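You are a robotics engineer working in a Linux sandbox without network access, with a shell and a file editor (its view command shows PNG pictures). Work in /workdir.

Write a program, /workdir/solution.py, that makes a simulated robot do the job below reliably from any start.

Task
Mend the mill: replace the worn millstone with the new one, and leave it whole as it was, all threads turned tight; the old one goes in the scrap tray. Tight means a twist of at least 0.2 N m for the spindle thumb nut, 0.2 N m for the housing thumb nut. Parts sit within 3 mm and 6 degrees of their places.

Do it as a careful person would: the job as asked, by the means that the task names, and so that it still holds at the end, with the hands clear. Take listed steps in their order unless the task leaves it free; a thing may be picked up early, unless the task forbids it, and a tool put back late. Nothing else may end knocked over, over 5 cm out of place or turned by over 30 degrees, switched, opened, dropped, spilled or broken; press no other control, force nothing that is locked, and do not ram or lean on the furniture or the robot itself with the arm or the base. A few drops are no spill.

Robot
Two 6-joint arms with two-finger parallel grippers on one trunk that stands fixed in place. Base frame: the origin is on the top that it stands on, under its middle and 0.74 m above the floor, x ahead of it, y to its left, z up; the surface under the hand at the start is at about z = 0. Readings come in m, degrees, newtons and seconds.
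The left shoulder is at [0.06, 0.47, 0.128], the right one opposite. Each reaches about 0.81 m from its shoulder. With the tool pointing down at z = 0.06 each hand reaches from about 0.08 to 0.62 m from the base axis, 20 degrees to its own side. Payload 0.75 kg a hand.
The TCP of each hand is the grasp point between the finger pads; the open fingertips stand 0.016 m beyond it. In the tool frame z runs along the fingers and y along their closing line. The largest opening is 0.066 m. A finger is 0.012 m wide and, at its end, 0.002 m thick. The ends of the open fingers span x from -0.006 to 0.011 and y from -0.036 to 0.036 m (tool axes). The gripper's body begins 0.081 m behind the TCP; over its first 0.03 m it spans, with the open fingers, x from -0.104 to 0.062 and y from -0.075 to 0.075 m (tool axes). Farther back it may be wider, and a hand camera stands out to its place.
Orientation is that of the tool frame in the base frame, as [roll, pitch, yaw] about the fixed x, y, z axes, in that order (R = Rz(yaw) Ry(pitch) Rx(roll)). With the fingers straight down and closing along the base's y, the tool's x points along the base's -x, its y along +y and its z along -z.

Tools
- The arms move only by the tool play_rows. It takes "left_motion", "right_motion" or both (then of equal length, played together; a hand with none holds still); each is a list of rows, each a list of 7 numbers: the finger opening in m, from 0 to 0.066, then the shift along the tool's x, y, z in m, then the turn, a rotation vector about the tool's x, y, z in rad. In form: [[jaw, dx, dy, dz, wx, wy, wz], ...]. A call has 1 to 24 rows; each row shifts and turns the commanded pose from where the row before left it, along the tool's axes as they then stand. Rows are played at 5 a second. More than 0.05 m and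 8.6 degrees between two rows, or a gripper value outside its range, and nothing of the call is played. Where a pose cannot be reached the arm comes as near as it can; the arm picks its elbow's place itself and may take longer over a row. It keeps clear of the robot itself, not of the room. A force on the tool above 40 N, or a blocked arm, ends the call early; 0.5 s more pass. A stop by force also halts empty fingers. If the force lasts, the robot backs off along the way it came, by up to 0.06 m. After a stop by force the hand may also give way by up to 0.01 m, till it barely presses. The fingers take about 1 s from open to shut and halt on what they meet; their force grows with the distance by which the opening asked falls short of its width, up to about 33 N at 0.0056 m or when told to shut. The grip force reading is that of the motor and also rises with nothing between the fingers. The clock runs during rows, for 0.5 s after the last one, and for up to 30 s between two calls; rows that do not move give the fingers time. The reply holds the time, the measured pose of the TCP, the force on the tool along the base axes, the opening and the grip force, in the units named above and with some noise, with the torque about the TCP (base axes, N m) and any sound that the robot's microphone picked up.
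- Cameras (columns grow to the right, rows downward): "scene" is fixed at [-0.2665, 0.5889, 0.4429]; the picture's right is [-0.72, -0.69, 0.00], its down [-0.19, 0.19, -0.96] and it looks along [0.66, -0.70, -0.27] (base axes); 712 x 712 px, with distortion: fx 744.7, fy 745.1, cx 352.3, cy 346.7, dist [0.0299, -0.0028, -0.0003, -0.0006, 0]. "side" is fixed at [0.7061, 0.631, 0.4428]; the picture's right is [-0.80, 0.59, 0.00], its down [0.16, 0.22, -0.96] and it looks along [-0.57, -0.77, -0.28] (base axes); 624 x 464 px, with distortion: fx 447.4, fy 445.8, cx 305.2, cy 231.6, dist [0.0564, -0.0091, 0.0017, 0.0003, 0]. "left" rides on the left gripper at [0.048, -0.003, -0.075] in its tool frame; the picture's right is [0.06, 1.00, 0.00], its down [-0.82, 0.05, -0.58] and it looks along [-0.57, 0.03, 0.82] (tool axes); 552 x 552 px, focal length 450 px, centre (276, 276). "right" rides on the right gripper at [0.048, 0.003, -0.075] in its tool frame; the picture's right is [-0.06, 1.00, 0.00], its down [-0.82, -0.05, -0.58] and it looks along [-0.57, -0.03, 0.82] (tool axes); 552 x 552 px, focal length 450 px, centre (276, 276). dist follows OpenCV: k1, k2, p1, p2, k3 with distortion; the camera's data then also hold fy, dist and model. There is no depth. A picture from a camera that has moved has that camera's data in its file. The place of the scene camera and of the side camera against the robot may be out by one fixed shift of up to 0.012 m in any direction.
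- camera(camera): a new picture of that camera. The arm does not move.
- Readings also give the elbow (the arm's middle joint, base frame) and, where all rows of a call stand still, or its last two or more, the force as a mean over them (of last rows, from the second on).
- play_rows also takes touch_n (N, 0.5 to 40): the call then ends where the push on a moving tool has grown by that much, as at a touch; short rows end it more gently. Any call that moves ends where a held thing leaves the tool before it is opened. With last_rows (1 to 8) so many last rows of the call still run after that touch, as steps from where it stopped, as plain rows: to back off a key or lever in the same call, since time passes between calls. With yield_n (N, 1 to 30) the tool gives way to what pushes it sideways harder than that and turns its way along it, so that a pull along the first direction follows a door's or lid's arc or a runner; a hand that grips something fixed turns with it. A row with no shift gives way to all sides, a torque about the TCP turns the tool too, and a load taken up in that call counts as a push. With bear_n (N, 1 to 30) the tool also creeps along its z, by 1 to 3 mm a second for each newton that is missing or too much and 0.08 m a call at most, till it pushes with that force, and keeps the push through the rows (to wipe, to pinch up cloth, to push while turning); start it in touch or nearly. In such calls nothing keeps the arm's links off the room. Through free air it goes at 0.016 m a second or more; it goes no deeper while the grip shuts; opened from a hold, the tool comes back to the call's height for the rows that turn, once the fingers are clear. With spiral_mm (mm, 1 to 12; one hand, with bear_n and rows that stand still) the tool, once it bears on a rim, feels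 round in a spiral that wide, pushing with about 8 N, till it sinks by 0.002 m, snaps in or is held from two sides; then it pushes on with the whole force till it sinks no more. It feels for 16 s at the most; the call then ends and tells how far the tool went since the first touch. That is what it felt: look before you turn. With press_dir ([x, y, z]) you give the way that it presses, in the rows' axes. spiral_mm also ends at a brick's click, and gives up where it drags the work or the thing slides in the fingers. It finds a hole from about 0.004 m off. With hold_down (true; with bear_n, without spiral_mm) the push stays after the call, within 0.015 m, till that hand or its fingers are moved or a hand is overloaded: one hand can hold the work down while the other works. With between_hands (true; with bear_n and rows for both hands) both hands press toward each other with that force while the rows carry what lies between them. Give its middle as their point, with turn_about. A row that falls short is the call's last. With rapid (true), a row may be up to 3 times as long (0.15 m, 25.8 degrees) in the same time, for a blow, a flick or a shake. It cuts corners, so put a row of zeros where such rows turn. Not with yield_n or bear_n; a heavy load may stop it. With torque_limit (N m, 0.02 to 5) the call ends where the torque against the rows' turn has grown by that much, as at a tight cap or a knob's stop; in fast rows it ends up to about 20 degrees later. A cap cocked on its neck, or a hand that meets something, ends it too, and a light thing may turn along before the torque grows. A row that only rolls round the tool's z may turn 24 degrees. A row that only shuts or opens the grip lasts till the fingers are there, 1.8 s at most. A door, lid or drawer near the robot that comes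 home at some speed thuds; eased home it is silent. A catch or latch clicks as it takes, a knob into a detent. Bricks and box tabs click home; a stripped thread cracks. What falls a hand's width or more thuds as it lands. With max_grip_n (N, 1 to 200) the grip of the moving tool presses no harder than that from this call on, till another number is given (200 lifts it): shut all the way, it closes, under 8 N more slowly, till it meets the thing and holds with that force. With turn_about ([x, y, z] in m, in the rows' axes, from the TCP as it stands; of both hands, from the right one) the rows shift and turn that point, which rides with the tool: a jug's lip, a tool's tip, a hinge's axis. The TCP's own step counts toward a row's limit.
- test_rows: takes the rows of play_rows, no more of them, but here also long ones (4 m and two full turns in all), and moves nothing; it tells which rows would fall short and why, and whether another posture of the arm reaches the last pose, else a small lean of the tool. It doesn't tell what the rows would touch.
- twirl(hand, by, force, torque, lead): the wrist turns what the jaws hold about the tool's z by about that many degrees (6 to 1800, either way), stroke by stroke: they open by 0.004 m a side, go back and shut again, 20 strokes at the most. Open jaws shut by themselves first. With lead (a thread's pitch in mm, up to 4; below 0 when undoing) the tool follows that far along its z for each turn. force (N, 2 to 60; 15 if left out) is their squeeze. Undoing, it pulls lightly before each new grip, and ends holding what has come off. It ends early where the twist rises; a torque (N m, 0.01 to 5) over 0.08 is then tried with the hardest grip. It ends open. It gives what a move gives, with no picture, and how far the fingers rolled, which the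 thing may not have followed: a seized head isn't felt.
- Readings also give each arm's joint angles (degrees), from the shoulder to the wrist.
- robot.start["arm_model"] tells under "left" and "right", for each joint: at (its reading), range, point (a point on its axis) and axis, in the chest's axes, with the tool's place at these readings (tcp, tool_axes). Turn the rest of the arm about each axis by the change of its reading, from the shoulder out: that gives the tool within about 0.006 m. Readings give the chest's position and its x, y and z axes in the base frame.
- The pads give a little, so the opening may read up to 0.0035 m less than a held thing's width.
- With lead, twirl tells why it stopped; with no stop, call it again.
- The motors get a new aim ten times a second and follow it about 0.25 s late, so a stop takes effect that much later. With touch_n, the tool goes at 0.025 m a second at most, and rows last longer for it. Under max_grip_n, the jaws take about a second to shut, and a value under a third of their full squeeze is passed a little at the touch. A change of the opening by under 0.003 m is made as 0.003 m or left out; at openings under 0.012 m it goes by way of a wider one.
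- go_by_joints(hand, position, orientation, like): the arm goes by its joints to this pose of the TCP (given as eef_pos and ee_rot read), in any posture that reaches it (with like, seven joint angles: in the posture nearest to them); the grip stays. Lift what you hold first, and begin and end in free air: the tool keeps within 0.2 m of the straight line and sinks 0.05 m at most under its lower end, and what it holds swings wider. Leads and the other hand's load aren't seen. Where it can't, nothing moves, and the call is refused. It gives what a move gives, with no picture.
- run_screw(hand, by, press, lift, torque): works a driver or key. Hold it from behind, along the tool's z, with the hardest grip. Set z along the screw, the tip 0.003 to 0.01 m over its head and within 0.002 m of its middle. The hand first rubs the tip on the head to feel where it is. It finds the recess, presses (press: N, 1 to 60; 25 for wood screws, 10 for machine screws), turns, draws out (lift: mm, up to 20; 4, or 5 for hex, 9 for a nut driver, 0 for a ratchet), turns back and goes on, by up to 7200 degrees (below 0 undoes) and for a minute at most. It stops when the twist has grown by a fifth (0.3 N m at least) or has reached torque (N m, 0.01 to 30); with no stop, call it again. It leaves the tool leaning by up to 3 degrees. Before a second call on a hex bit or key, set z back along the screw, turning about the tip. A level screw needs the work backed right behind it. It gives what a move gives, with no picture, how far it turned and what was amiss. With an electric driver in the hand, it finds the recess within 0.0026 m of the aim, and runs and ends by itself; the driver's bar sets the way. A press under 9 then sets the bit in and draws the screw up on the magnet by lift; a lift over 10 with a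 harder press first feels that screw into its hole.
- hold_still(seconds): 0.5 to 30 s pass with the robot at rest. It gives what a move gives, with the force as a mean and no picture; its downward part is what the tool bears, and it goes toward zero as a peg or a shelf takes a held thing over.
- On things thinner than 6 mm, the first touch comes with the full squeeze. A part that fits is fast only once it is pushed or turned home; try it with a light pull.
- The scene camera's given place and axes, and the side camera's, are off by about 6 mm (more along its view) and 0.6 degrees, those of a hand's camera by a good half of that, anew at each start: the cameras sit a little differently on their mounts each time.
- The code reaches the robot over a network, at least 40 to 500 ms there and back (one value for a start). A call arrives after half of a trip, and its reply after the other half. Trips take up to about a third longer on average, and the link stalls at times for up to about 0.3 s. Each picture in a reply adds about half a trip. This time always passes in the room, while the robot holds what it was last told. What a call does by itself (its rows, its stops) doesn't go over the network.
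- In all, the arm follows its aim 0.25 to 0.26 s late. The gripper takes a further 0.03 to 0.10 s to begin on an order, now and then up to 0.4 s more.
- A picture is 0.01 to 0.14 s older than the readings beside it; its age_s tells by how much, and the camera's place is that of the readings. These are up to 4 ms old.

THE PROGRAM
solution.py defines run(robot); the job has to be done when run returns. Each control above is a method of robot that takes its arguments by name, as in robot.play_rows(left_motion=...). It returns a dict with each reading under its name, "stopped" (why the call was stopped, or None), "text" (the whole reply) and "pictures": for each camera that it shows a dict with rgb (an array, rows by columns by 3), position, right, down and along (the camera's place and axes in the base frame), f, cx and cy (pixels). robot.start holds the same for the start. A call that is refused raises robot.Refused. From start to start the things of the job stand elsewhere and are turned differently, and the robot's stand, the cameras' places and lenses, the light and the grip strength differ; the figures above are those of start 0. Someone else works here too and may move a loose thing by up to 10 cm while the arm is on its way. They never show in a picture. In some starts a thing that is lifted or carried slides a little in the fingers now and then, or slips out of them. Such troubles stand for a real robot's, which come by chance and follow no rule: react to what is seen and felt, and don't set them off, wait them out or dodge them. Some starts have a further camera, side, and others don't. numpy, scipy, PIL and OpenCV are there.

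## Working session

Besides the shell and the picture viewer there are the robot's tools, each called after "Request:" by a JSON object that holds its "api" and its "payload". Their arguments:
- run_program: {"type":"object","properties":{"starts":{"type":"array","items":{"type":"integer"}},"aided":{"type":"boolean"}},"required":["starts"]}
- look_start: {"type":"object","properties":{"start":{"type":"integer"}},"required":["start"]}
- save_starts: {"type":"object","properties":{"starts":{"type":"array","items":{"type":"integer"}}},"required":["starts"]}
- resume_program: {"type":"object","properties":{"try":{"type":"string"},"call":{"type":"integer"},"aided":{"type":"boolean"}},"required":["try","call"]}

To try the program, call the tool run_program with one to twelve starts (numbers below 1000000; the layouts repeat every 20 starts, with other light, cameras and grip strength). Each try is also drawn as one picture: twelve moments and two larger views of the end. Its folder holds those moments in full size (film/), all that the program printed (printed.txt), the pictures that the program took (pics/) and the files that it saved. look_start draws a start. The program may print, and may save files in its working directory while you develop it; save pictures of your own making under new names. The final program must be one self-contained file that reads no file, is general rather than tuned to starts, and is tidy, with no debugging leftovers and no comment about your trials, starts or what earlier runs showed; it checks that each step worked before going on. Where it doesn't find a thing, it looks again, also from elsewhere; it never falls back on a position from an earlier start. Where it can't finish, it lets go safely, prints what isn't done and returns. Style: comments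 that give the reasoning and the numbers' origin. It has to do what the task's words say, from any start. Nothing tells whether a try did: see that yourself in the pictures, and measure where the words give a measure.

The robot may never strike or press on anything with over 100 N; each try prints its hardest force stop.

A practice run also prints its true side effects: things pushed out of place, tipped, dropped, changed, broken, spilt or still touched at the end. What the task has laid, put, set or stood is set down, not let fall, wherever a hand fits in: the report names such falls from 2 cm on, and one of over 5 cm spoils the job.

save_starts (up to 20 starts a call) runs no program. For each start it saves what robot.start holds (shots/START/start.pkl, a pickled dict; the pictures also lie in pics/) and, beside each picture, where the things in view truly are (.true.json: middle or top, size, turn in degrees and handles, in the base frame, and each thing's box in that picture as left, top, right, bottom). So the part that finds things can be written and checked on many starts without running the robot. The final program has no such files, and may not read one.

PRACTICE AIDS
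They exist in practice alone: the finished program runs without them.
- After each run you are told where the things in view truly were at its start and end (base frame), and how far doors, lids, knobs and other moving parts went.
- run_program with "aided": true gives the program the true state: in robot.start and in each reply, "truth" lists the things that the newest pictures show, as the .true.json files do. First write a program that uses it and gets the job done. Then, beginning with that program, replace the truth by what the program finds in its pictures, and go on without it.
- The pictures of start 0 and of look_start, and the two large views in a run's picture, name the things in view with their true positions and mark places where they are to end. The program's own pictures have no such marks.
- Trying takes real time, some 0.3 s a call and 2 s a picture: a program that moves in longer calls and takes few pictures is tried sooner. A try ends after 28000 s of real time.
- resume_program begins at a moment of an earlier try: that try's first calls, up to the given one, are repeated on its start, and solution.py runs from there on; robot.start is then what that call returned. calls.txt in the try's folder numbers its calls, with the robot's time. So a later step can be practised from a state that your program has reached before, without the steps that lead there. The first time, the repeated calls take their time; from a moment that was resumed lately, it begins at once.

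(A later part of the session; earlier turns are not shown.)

View /workdir/dev/all_scene.png

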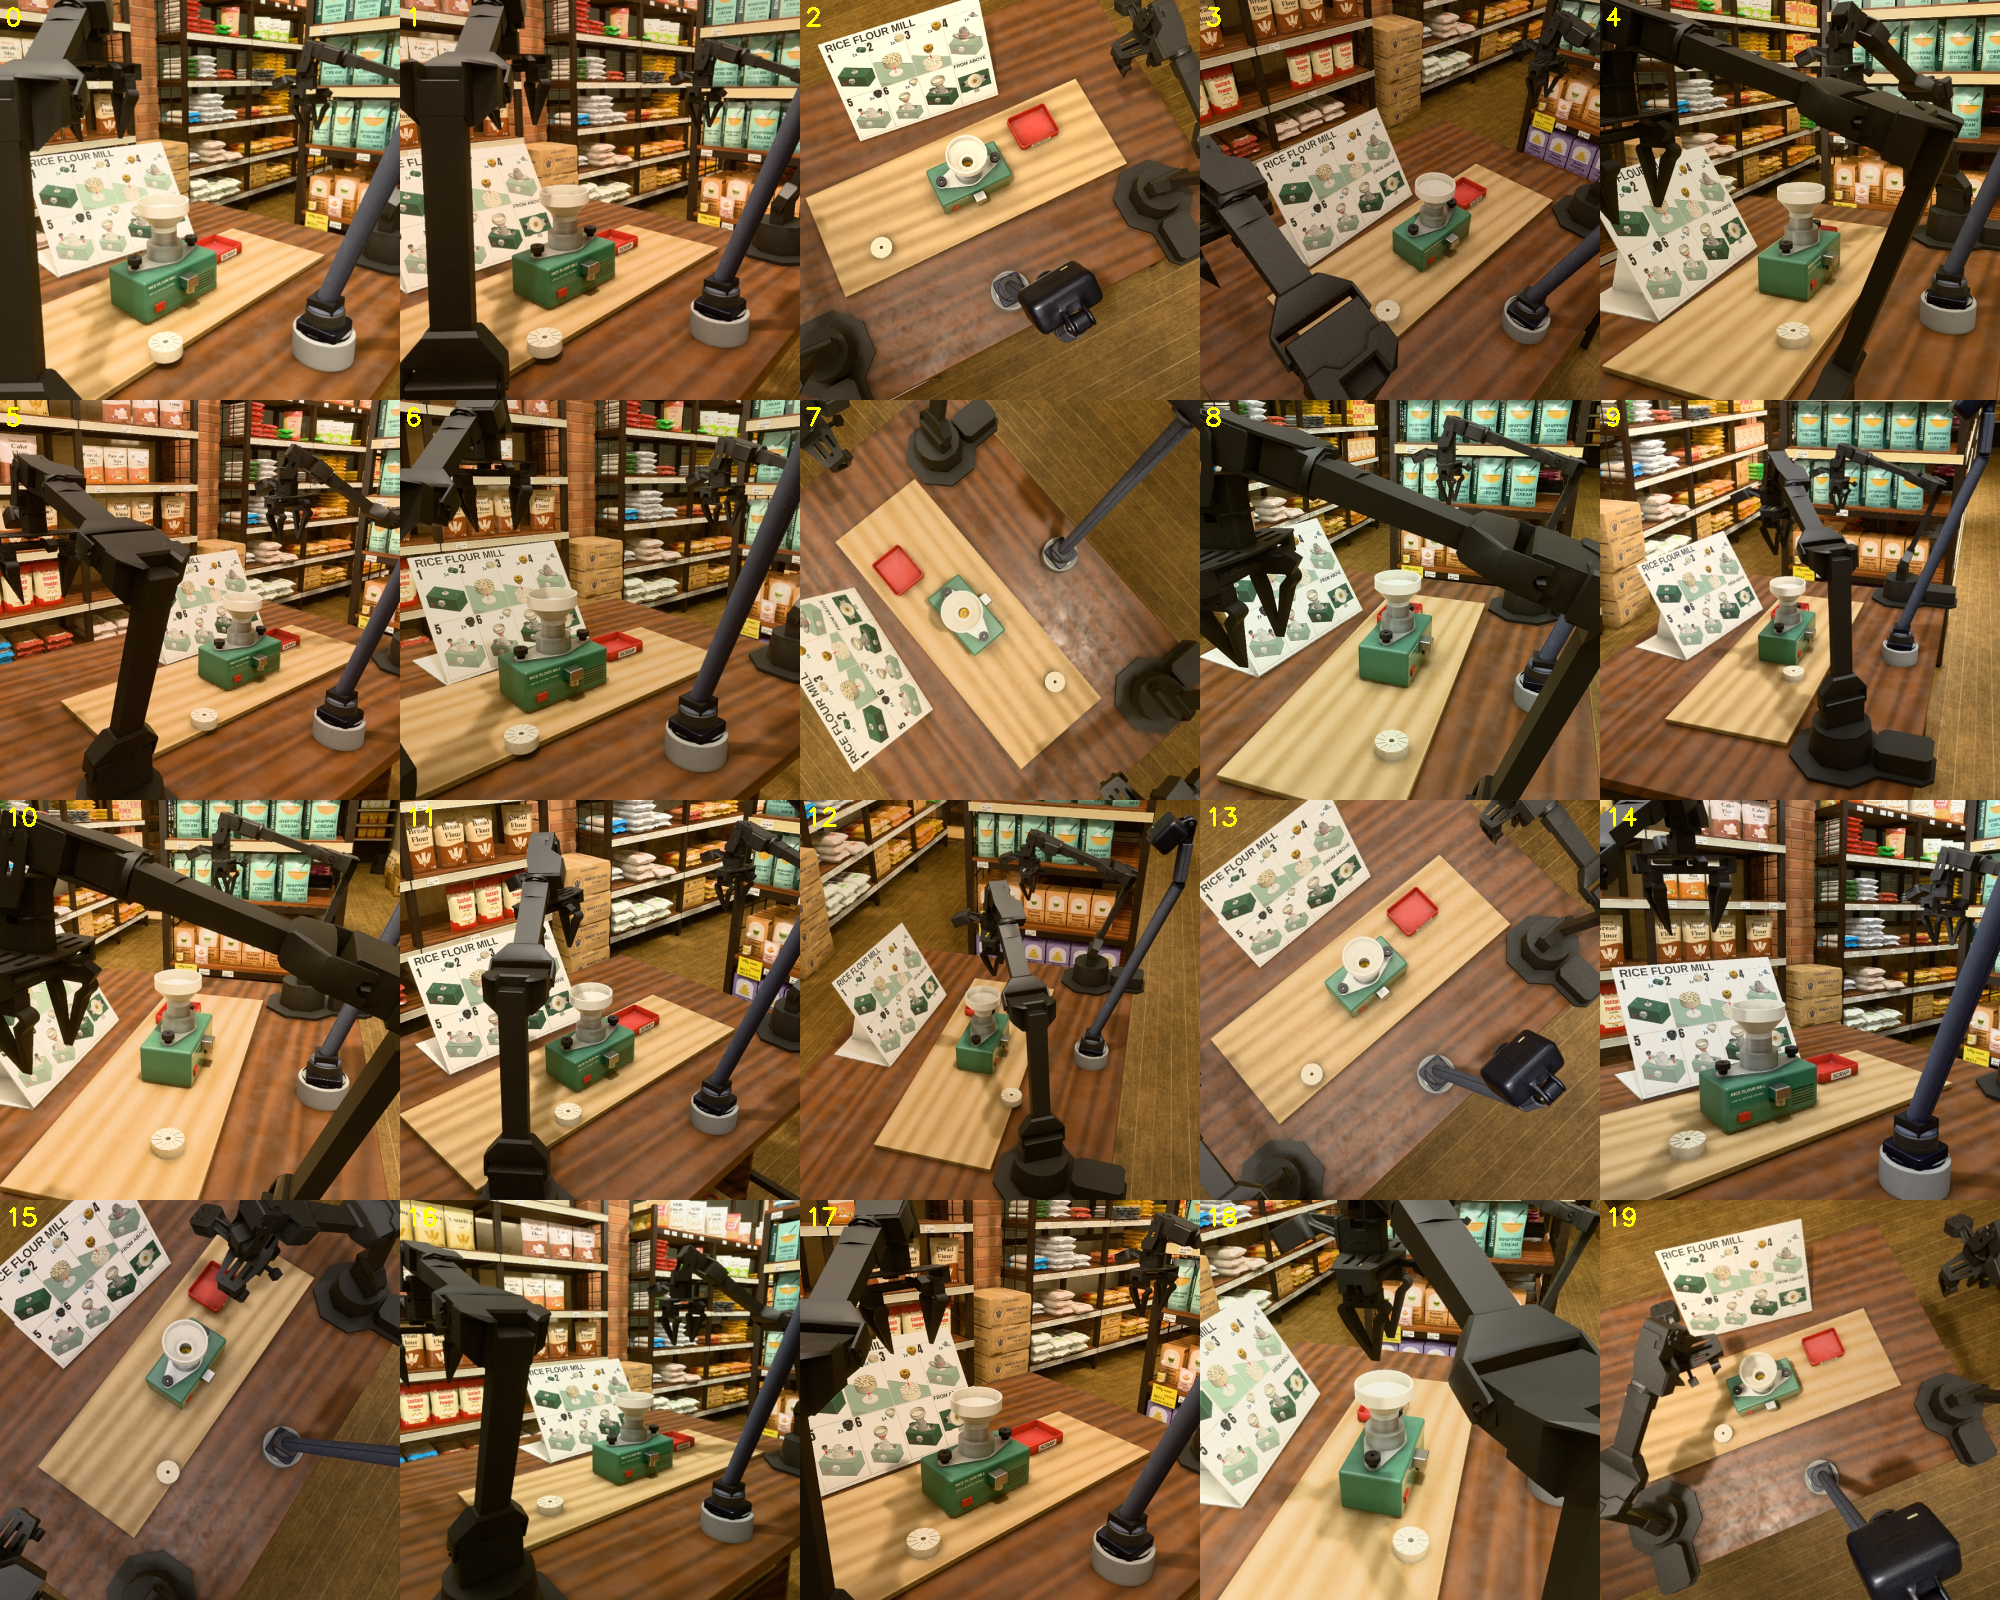

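```bash
cd /workdir; python3 -c "
import pickle,cv2,numpy as np
def L(i,c): return pickle.load(open(f'shots/{i}/start.pkl','rb'))['pictures'][c]['rgb'][:,:,::-1]
a=cv2.resize(L(14,'scene')[270:600,20:460],None,fx=3.5,fy=3.5,interpolation=cv2.INTER_CUBIC)
cv2.imwrite('dev/z1.png',a)
a=cv2.resize(L(2,'scene')[0:420,20:480],None,fx=3.2,fy=3.2,interpolation=cv2.INTER_CUBIC)
cv2.imwrite('dev/z2.png',a)
ims=[]
for i in range(20):
    im=cv2.resize(L(i,'side'),(400,298),interpolation=cv2.INTER_AREA).copy()
"

```

```text
(no output)
```

View /workdir/dev/z1.png

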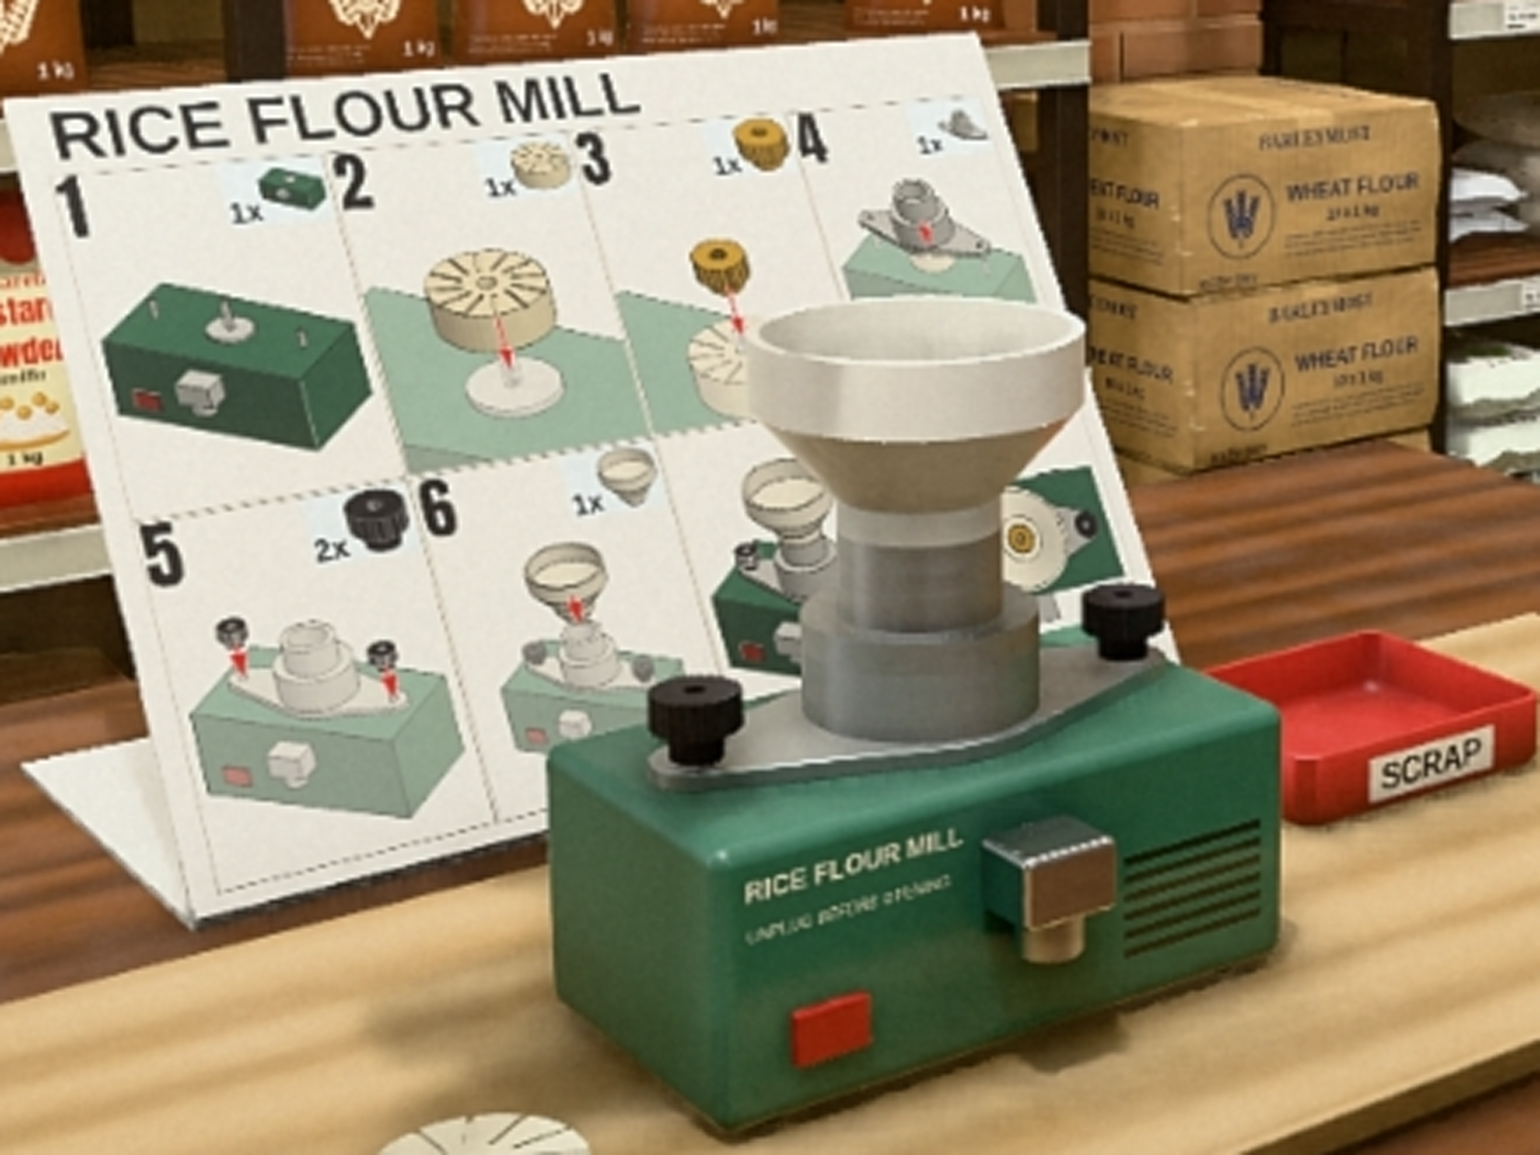

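View /workdir/dev/z2.png

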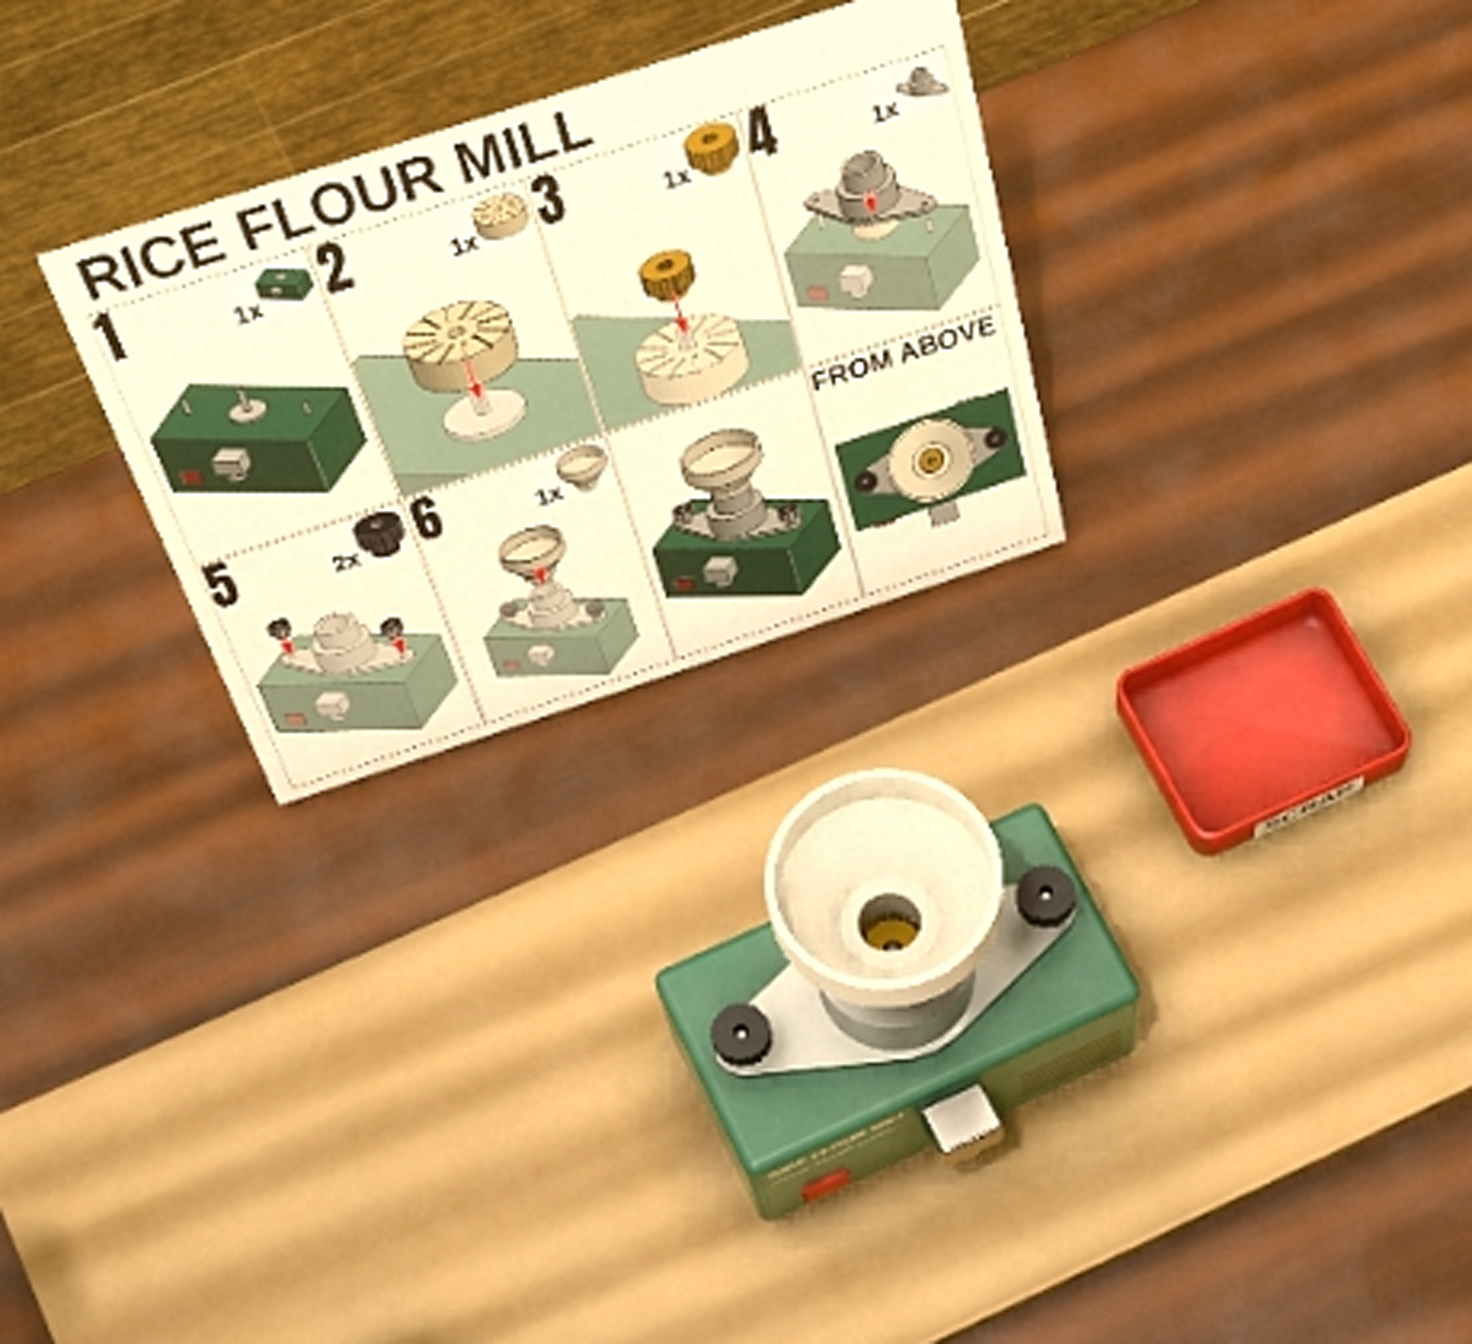

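View /workdir/dev/all_side.png

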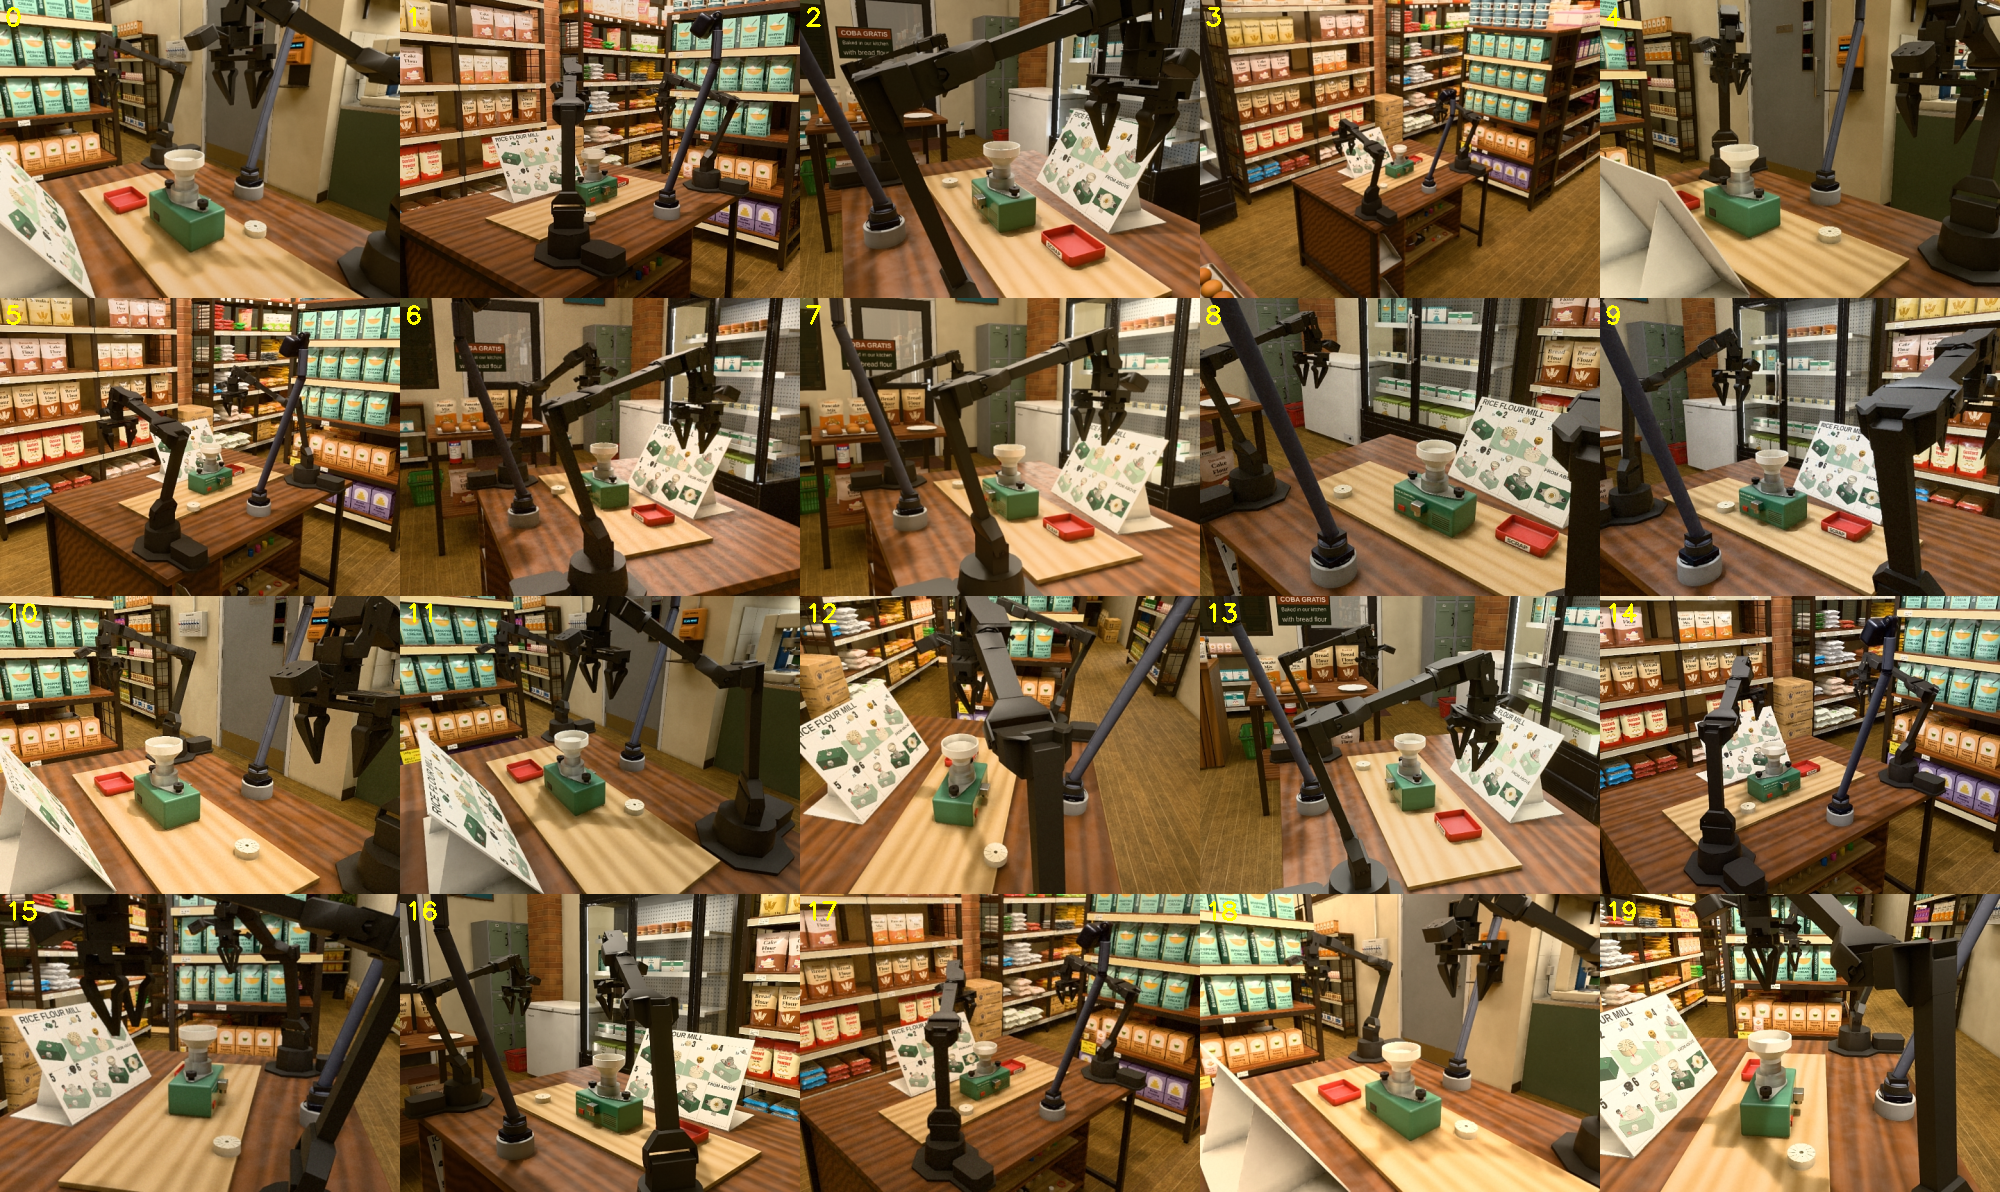

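```bash
cd /workdir; cat > solution.py <<'EOF'
import numpy as np, pickle, time, os
from scipy.spatial.transform import Rotation as Rot
LOG=[]
def pose(r,h):
    return np.array(r[h+'_eef_pos']), Rot.from_euler('xyz',r[h+'_ee_rot'],degrees=True).as_matrix()
def down(yaw,lean=0):
    return Rot.from_euler('z',yaw,degrees=True).as_matrix()@Rot.from_euler('y',-lean,degrees=True).as_matrix()@np.diag([-1.,1,-1])
def rows(p0,R0,p1,R1,jaw,step=0.03,ang=7):
    w=Rot.from_matrix(R0.T@R1).as_rotvec()
    n=int(max(1,np.ceil(np.linalg.norm(p1-p0)/step),np.ceil(np.degrees(np.linalg.norm(w))/ang)))
    out=[];R=R0
    for i in range(n):
        out.append([jaw,*(R.T@(p1-p0)/n),*(w/n)]); R=R@Rot.from_rotvec(w/n).as_matrix()
    return [[float(x) for x in r] for r in out]
def run(robot):
    print(os.getcwd(), os.listdir('.'), [a for a in dir(robot) if not a.startswith('_')])
    r=robot.start
    h='left'
    p,R=pose(r,h)
    def go(p1,R1,jaw=0.066,pic=False,**k):
        nonlocal p,R,r
        p1=np.array(p1,float)
        t=time.time()
        r=robot.play_rows(**{h+'_motion':rows(p,R,p1,R1,jaw,**k)})
        p,R=p1,R1
        q,Q=pose(r,h)
        print('t',r['time_s'],'cmd',p1,'err mm',np.round((q-p1)*1000,1),'rot',np.round(np.degrees(Rot.from_matrix(Q@R1.T).as_rotvec()),2),r[h+'_contact_force'],r['stopped'],list(r['pictures']),round(time.time()-t,2))
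        LOG.append(('move',p1,R1,r))
        if pic:
            c=robot.camera(camera=h); LOG.append(('pic',p1,R1,c))
            return c
    go([0.26,0.16,0.32],down(-50))
    print(r['text'])
    c=go([0.26,0.16,0.32],down(-50),pic=True)
    print(c['text'], c.keys())
    for i in range(4): go(p+[0.001,0,0],R)
    for i in range(4): go(p+[0,0.001,0],R)
    for i in range(4): go(p+[0,0,-0.001],R)
    for i in range(4): go(p+[0,0,0.002],R)
    go([0.24,0.16,0.28],down(-50),pic=True)
    go([0.24,0.16,0.28],down(-50),jaw=0.0)
    go([0.24,0.16,0.28],down(-50),jaw=0.0,pic=True)
    go([0.24,0.16,0.28],down(-50),jaw=0.03)
    go([0.24,0.16,0.28],down(-50),jaw=0.03,pic=True)
    go([0.28,0.10,0.27],down(-50),pic=True)
    go([0.315,0.11,0.27],down(-90),pic=True)
    go([0.27,0.065,0.27],down(0),pic=True)
    go([0.22,0.065,0.27],down(0),pic=True)
    go([0.30,0.25,0.27],down(-60),pic=True)
    go([0.315,0.25,0.13],down(-90,10),pic=True)
    go([0.315,0.25,0.27],down(-60))
    go([0.44,0.2,0.27],down(-30,30),pic=True)
    print(robot.test_rows(left_motion=[[0.066,0,0,0.05,0,0,0],[0.066,-0.3,0,0,0,0,0]]))
    pickle.dump(LOG,open('log.pkl','wb'))
EOF
```

```text
(no output)
```

Request:
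{"api": "run_program", "payload": {"starts": [0], "aided": true}}

```text
start 0: the program ran to its end; ended at 59 s after 43 calls; force stops 0; side effects: none; picture: runs/002_start0/film.png
truly, at the start (base frame, m): new millstone middle [0.179, 0.191, 0.024], turned -160.0 degrees; stone housing middle [0.315, 0.065, 0.13], turned -90.0 degrees; mill funnel middle [0.315, 0.065, 0.185], turned -90.0 degrees; spindle thumb nut middle [0.315, 0.065, 0.132], turned -90.0 degrees; housing thumb nut middle [0.315, 0.141, 0.115], turned -90.0 degrees; housing thumb nut middle [0.315, -0.011, 0.115], turned -90.0 degrees; scrap tray top [0.385, -0.165, 0.018], turned -90.0 degrees; flour mill base middle [0.304, 0.065, 0.075], turned -90.0 degrees; mill work board middle [0.325, 0.065, 0.007], turned -90.0 degrees; scrap tray middle [0.385, -0.165, 0.028], turned -90.0 degrees
truly, at the end (base frame, m): new millstone middle [0.179, 0.191, 0.024], turned -160.0 degrees; stone housing middle [0.315, 0.065, 0.13], turned -90.0 degrees; mill funnel middle [0.315, 0.065, 0.185], turned -90.0 degrees; housing thumb nut middle [0.315, 0.141, 0.115], turned -90.0 degrees; housing thumb nut middle [0.315, -0.011, 0.115], turned -90.0 degrees; scrap tray top [0.385, -0.165, 0.018], turned -90.0 degrees; flour mill base middle [0.304, 0.065, 0.075], turned -90.0 degrees; mill work board middle [0.325, 0.065, 0.007], turned -90.0 degrees; mill leaflet middle [0.66, -0.06, 0.133], turned -95.0 degrees; scrap tray middle [0.385, -0.165, 0.028], turned -90.0 degrees
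 2.28
t 38.9 cmd [0.315 0.11  0.27 ] err mm [-2.1  0.4  0.5] rot [0.4 0.  0.2] [-6.5, 8.6, -5.6] None [] 2.21
t 43.5 cmd [0.27  0.065 0.27 ] err mm [ 2.   2.5 -0.2] rot [ 0.3 -0.1 -0.1] [-1.9, 5.3, -2.5] None [] 3.99
t 45.7 cmd [0.22  0.065 0.27 ] err mm [ 2.1 -2.6 -7.2] rot [ 0.7  0.1 -0.3] [5.2, -11.9, 4.8] None [] 1.59
t 49.2 cmd [0.3  0.25 0.27] err mm [ 0.6 -1.7 -1.3] rot [0.43 0.25 0.2 ] [5.3, -5.8, 3.2] None [] 2.8
t 52.0 cmd [0.315 0.25  0.13 ] err mm [ 0.4 -1.1  4.4] rot [-0.3  -0.59  0.21] [0.6, -1.3, 3.7] None [] 2.0
t 55.0 cmd [0.315 0.25  0.27 ] err mm [-0.5  3.1 -0.9] rot [-0.29  0.3  -0.1 ] [-4.7, 4.3, -4.4] None [] 2.23
t 57.5 cmd [0.44 0.2  0.27] err mm [-4.4  1.  -2.4] rot [ 0.3   0.86 -0.7 ] [-5.7, 4.8, -4.2] None [] 2.31
{'stopped': None, 'text': 'left hand would fall short: row 2 (row 2: the arm is stretched; short by 0.172 m and 0.0 degrees; no clear posture reaches the last pose from here)', 'left hand would fall short': 'row 2 (row 2: the arm is stretched; short by 0.172 m and 0.0 degrees; no clear posture reaches the last pose from here)', 'truth': [{'name': 'new millstone', 'centre': [0.179, 0.191, 0.024], 'size': [0.056, 0.056, 0.02], 'yaw': -160.0, 'tilt': 0, 'foot_top_z': [0.014, 0.034]}, {'name': 'stone housing', 'centre': [0.315, 0.065, 0.13], 'size': [0.18, 0.08, 0.062], 'yaw': -90.0, 'tilt': 0, 'foot_top_z': [0.099, 0.161]}, {'name': 'mill funnel', 'centre': [0.315, 0.065, 0.185], 'size': [0.1, 0.1, 0.072], 'yaw': -90.0, 'tilt': 0, 'foot_top_z': [0.149, 0.221]}, {'name': 'housing thumb nut', 'centre': [0.315, 0.141, 0.115], 'size': [0.027, 0.027, 0.02], 'yaw': -90.0, 'tilt': 0, 'foot_top_z': [0.105, 0.125]}, {'name': 'housing thumb nut', 'centre': [0.315, -0.011, 0.115], 'size': [0.027, 0.027, 0.02], 'yaw': -90.0, 'tilt': 0, 'foot_top_z':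 [0.105, 0.125]}, {'name': 'scrap tray', 'top': [0.385, -0.165, 0.018], 'size': [0.114, 0.094], 'yaw': -90.0}, {'name': 'flour mill base', 'centre': [0.304, 0.065, 0.075], 'size': [0.2, 0.137, 0.121], 'yaw': -90.0, 'tilt': 0, 'foot_top_z': [0.014, 0.135]}, {'name': 'mill work board', 'centre': [0.325, 0.065, 0.007], 'size': [0.84, 0.3, 0.014], 'yaw': -90.0, 'tilt': 0, 'foot_top_z': [0.0, 0.014]}, {'name': 'mill leaflet', 'centre': [0.66, -0.06, 0.133], 'size': [0.42, 0.193, 0.265], 'yaw': -95.0, 'tilt': 0, 'foot_top_z': [0.0, 0.265]}, {'name': 'scrap tray', 'centre': [0.385, -0.165, 0.028], 'size': [0.12, 0.1, 0.028], 'yaw': -90.0, 'tilt': 0, 'foot_top_z': [0.014, 0.042]}], 'pictures': {}}
```

```bash
cd /workdir; ls -R runs/002_start0 | head -80; cut -c1-400 runs/002_start0/printed.txt | head -100; head -20 runs/002_start0/calls.txt
```

```text
runs/002_start0:
calls.txt
film
film.png
log.pkl
pics
printed.txt
solution.py

runs/002_start0/film:
00_0s.png
01_6s.png
02_12s.png
03_17s.png
04_22s.png
05_29s.png
06_34s.png
07_39s.png
08_46s.png
09_52s.png
10_58s.png
11_59s.png

runs/002_start0/pics:
000_left.json
000_left.png
000_right.json
000_right.png
000_scene.json
000_scene.png
000_side.json
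000_side.png
003_left.json
003_left.png
025_left.json
025_left.png
029_left.json
029_left.png
032_left.json
032_left.png
035_left.json
035_left.png
037_left.json
037_left.png
040_left.json
040_left.png
043_left.json
043_left.png
045_left.json
045_left.png
048_left.json
048_left.png
052_left.json
052_left.png
/workdir/runs/002_start0 ['.link', 'solution.py', 'printed.txt', 'pics'] ['Refused', 'start']
t 2.4 cmd [0.26 0.16 0.32] err mm [0.5 1.7 3.4] rot [-0.32 -0.4   0.6 ] [1.1, -1.8, 3.3] None [] 2.29
time_s: 2.4
left_eef_pos: [0.2605, 0.1617, 0.3234]
left_ee_rot: [179.9, 0.5, 130.6]
left_contact_force: [1.1, -1.8, 3.3]
left_moment: [0.07, 0.05, 0.07]
left_opening: 0.066
left_finger_force: 0.0
left_joint angles: [57.0, 4.6, 0.0, 65.8, -0.2, 109.2, 7.5]
left_elbow: [0.105, 0.4, 0.4222]
right_eef_pos: [0.2997, -0.4694, 0.3238]
right_ee_rot: [-179.9, -1.0, -179.9]
right_contact_force: [-2.2, -0.2, -1.8]
right_moment: [0.03, -0.12, 0.01]
right_opening: 0.066
right_finger_force: 0.0
right_joint angles: [0.2, -19.1, 0.0, 91.1, -0.1, 109.1, 0.0]
right_elbow: [0.0179, -0.4698, 0.431]
left joints allow a turn about the tool's z of: [180.0, -160.0]
chest position: [-0.0001, 0.0001, 0.128]
chest axes: [[1.0, 0.0, 0.0], [0.0, 1.0, 0.0], [0.0, 0.0, 1.0]]
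t 3.6 cmd [0.26 0.16 0.32] err mm [0.6 1.6 3.2] rot [-0.32 -0.4   0.5 ] [1.9, -2.0, 3.7] None [] 1.05
taken dict_keys(['stopped', 'text', 'taken', 'truth', 'pictures'])
t 5.5 cmd [0.261 0.16  0.32 ] err mm [-0.3  1.4  2.9] rot [-0.39 -0.46  0.4 ] [-0.9, 2.0, 2.0] None [] 1.23
t 6.8 cmd [0.262 0.16  0.32 ] err mm [-1.   1.4  2.2] rot [-0.32 -0.4   0.2 ] [-2.3, 2.8, -1.7] None [] 1.86
t 8.1 cmd [0.263 0.16  0.32 ] err mm [-1.6  1.   0.9] rot [-0.1  -0.35  0.  ] [-3.2, 4.9, -3.8] None [] 1.12
t 9.3 cmd [0.264 0.16  0.32 ] err mm [-2.6  0.9  0.8] rot [-0.1  -0.35  0.  ] [-3.3, 3.5, -3.7] None [] 1.05
t 10.5 cmd [0.264 0.161 0.32 ] err mm [-2.6 -0.1  0.8] rot [-0.1  -0.35 -0.1 ] [-1.2, 0.2, -0.5] None [] 1.02
t 11.8 cmd [0.264 0.162 0.32 ] err mm [-2.1 -0.8  1.1] rot [-0.1  -0.35 -0.1 ] [1.7, -3.0, 4.2] None [] 1.12
t 13.1 cmd [0.264 0.163 0.32 ] err mm [-2.1 -1.8  1.1] rot [-0.1  -0.35 -0.1 ] [0.9, -3.7, 4.6] None [] 1.86
t 14.4 cmd [0.264 0.164 0.32 ] err mm [-1.5 -2.1 -0.1] rot [ 0.05 -0.22 -0.1 ] [2.0, -5.3, 4.6] None [] 1.18
t 15.7 cmd [0.264 0.164 0.319] err mm [-1.2 -2.3 -0.9] rot [ 0.13 -0.15 -0.1 ] [2.1, -5.2, 4.6] None [] 1.12
t 16.9 cmd [0.264 0.164 0.318] err mm [-1.2 -2.5 -1.4] rot [ 0.21 -0.09 -0.1 ] [2.1, -5.9, 4.4] None [] 1.06
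t 18.2 cmd [0.264 0.164 0.317] err mm [-1.1 -2.6 -0.9] rot [ 0.21 -0.09 -0.1 ] [2.9, -5.4, 4.6] None [] 1.82
t 19.4 cmd [0.264 0.164 0.316] err mm [-1.  -2.9 -1.8] rot [ 0.21 -0.09 -0.1 ] [3.6, -5.2, 4.5] None [] 1.07
t 20.6 cmd [0.264 0.164 0.318] err mm [-0.8 -1.9 -4.4] rot [ 0.44  0.1  -0.1 ] [1.4, -2.3, 1.3] None [] 1.13
t 22.0 cmd [0.264 0.164 0.32 ] err mm [-1.6 -1.  -5.1] rot [ 0.65  0.16 -0.1 ] [-2.7, 2.0, -4.1] None [] 1.18
t 23.2 cmd [0.264 0.164 0.322] err mm [-1.7 -0.7 -4.2] rot [ 0.44  0.1  -0.1 ] [-3.0, 3.0, -4.6] None [] 1.78
t 24.4 cmd [0.264 0.164 0.324] err mm [-2.3 -0.2 -3.4] rot [ 0.36  0.04 -0.1 ] [-2.7, 2.8, -5.9] None [] 1.11
t 25.9 cmd [0.24 0.16 0.28] err mm [ 1.7 -0.9 -2.3] rot [ 0.5   0.03 -0.2 ] [4.9, -6.7, 4.5] None [] 1.43
t 28.7 cmd [0.24 0.16 0.28] err mm [ 1.5 -0.4 -3.7] rot [ 0.5   0.03 -0.2 ] [4.1, -6.0, 2.4] None [] 1.99
t 29.9 cmd [0.24 0.16 0.28] err mm [ 1.5 -0.4 -3.7] rot [ 0.5   0.03 -0.2 ] [3.8, -5.2, 2.7] None [] 1.7
t 32.3 cmd [0.24 0.16 0.28] err mm [ 1.5 -0.4 -3.7] rot [ 0.5   0.03 -0.2 ] [3.6, -6.2, 1.6] None [] 1.6
t 33.6 cmd [0.24 0.16 0.28] err mm [ 1.5 -0.4 -3.7] rot [ 0.5   0.03 -0.2 ] [4.5, -5.7, 1.4] None [] 1.17
t 36.0 cmd [0.28 0.1  0.27] err mm [-3.1  1.6 -0.3] rot [ 0.21 -0.09 -0.1 ] [-4.3, 7.6, -5.4] None [] 2.28
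t 38.9 cmd [0.315 0.11  0.27 ] err mm [-2.1  0.4  0.5] rot [0.4 0.  0.2] [-6.5, 8.6, -5.6] None [] 2.21
t 43.5 cmd [0.27  0.065 0.27 ] err mm [ 2.   2.5 -0.2] rot [ 0.3 -0.1 -0.1] [-1.9, 5.3, -2.5] None [] 3.99
t 45.7 cmd [0.22  0.065 0.27 ] err mm [ 2.1 -2.6 -7.2] rot [ 0.7  0.1 -0.3] [5.2, -11.9, 4.8] None [] 1.59
t 49.2 cmd [0.3  0.25 0.27] err mm [ 0.6 -1.7 -1.3] rot [0.43 0.25 0.2 ] [5.3, -5.8, 3.2] None [] 2.8
t 52.0 cmd [0.315 0.25  0.13 ] err mm [ 0.4 -1.1  4.4] rot [-0.3  -0.59  0.21] [0.6, -1.3, 3.7] None [] 2.0
t 55.0 cmd [0.315 0.25  0.27 ] err mm [-0.5  3.1 -0.9] rot [-0.29  0.3  -0.1 ] [-4.7, 4.3, -4.4] None [] 2.23
t 57.5 cmd [0.44 0.2  0.27] err mm [-4.4  1.  -2.4] rot [ 0.3   0.86 -0.7 ] [-5.7, 4.8, -4.2] None [] 2.31
{'stopped': None, 'text': 'left hand would fall short: row 2 (row 2: the arm is stretched; short by 0.172 m and 0.0 degrees; no clear posture reaches the last pose from here)', 'left hand would fall short': 'row 2 (row 2: the arm is stretched; short by 0.172 m and 0.0 degrees; no clear posture reaches the last pose from here)', 'truth': [{'name': 'new millstone', 'centre': [0.179, 0.191, 0.024], '
1 2.4 s play_rows
2 3.6 s play_rows
3 4.1 s camera
4 5.5 s play_rows
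5 6.8 s play_rows
6 8.1 s play_rows
7 9.3 s play_rows
8 10.5 s play_rows
9 11.8 s play_rows
10 13.1 s play_rows
11 14.4 s play_rows
12 15.7 s play_rows
13 16.9 s play_rows
14 18.2 s play_rows
15 19.4 s play_rows
16 20.6 s play_rows
17 22.0 s play_rows
18 23.2 s play_rows
19 24.4 s play_rows
20 25.9 s play_rows
```

View /workdir/runs/002_start0/film.png

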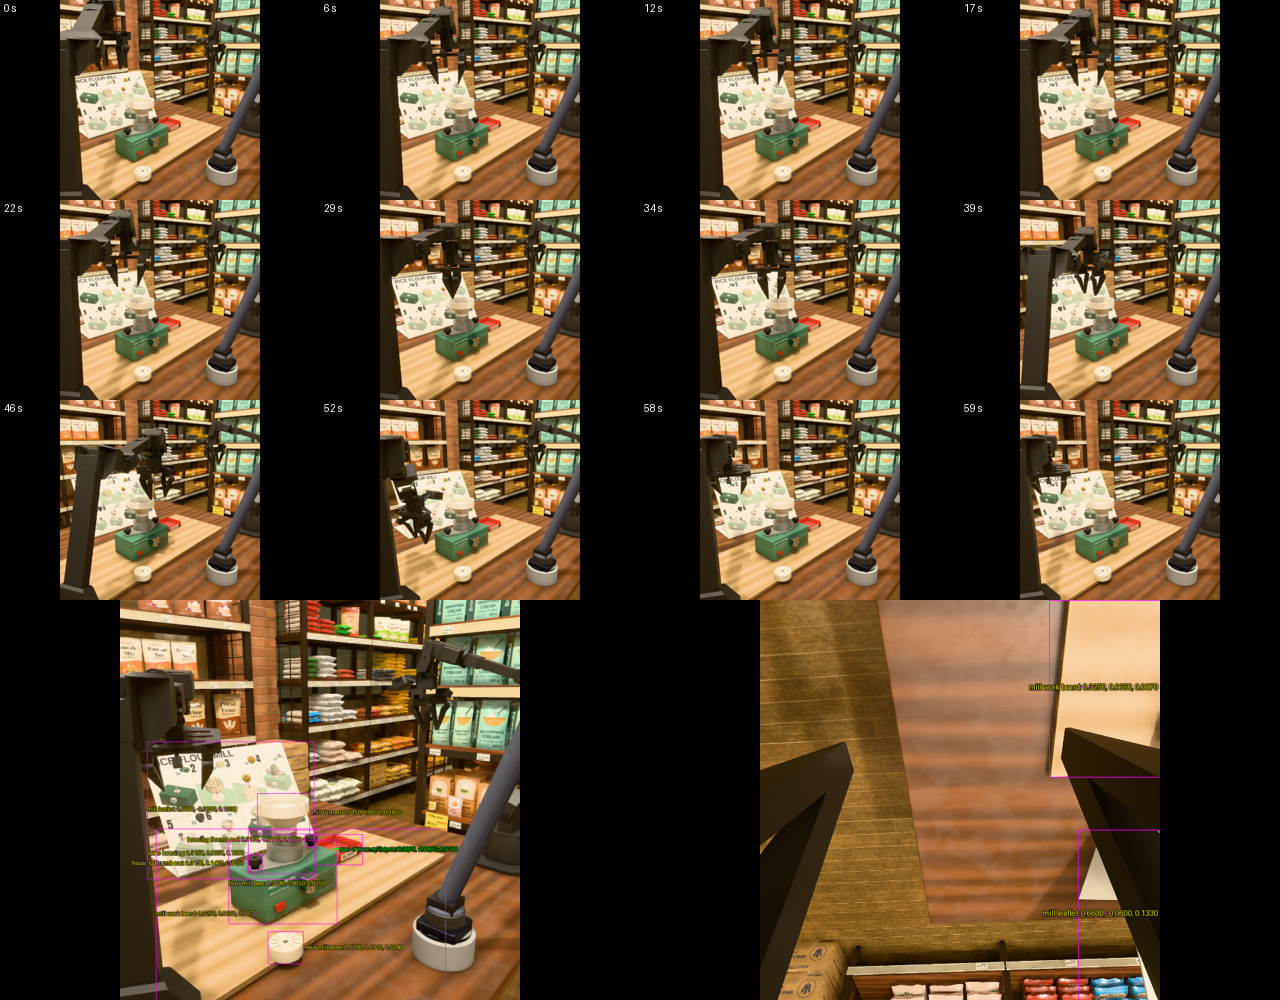

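```bash
cd /workdir; cat > dev/mont.py <<'EOF'
import sys,cv2,numpy as np,os
def mont(files,out,cols=3,scale=1.0,rot=False):
    ims=[]
    for f in files:
        im=cv2.imread(f) if isinstance(f,str) else f
        if rot: im=im[::-1,::-1]
        im=cv2.resize(im,(int(552*scale),int(552*scale)),interpolation=cv2.INTER_AREA if scale<1 else cv2.INTER_CUBIC).copy()
        if isinstance(f,str): cv2.putText(im,os.path.basename(f)[:-4],(5,18),0,0.6,(255,255,0),2)
        ims.append(im)
    while len(ims)%cols: ims.append(np.zeros_like(ims[0]))
    cv2.imwrite(out,np.vstack([np.hstack(ims[i:i+cols]) for i in range(0,len(ims),cols)]))
if __name__=='__main__':
    mont(sys.argv[4:],sys.argv[1],int(sys.argv[2]),float(sys.argv[3]))
EOF
python3 dev/mont.py dev/m.png 4 0.9 $(ls runs/002_start0/pics/*_left.png)
```

```text
(no output)
```

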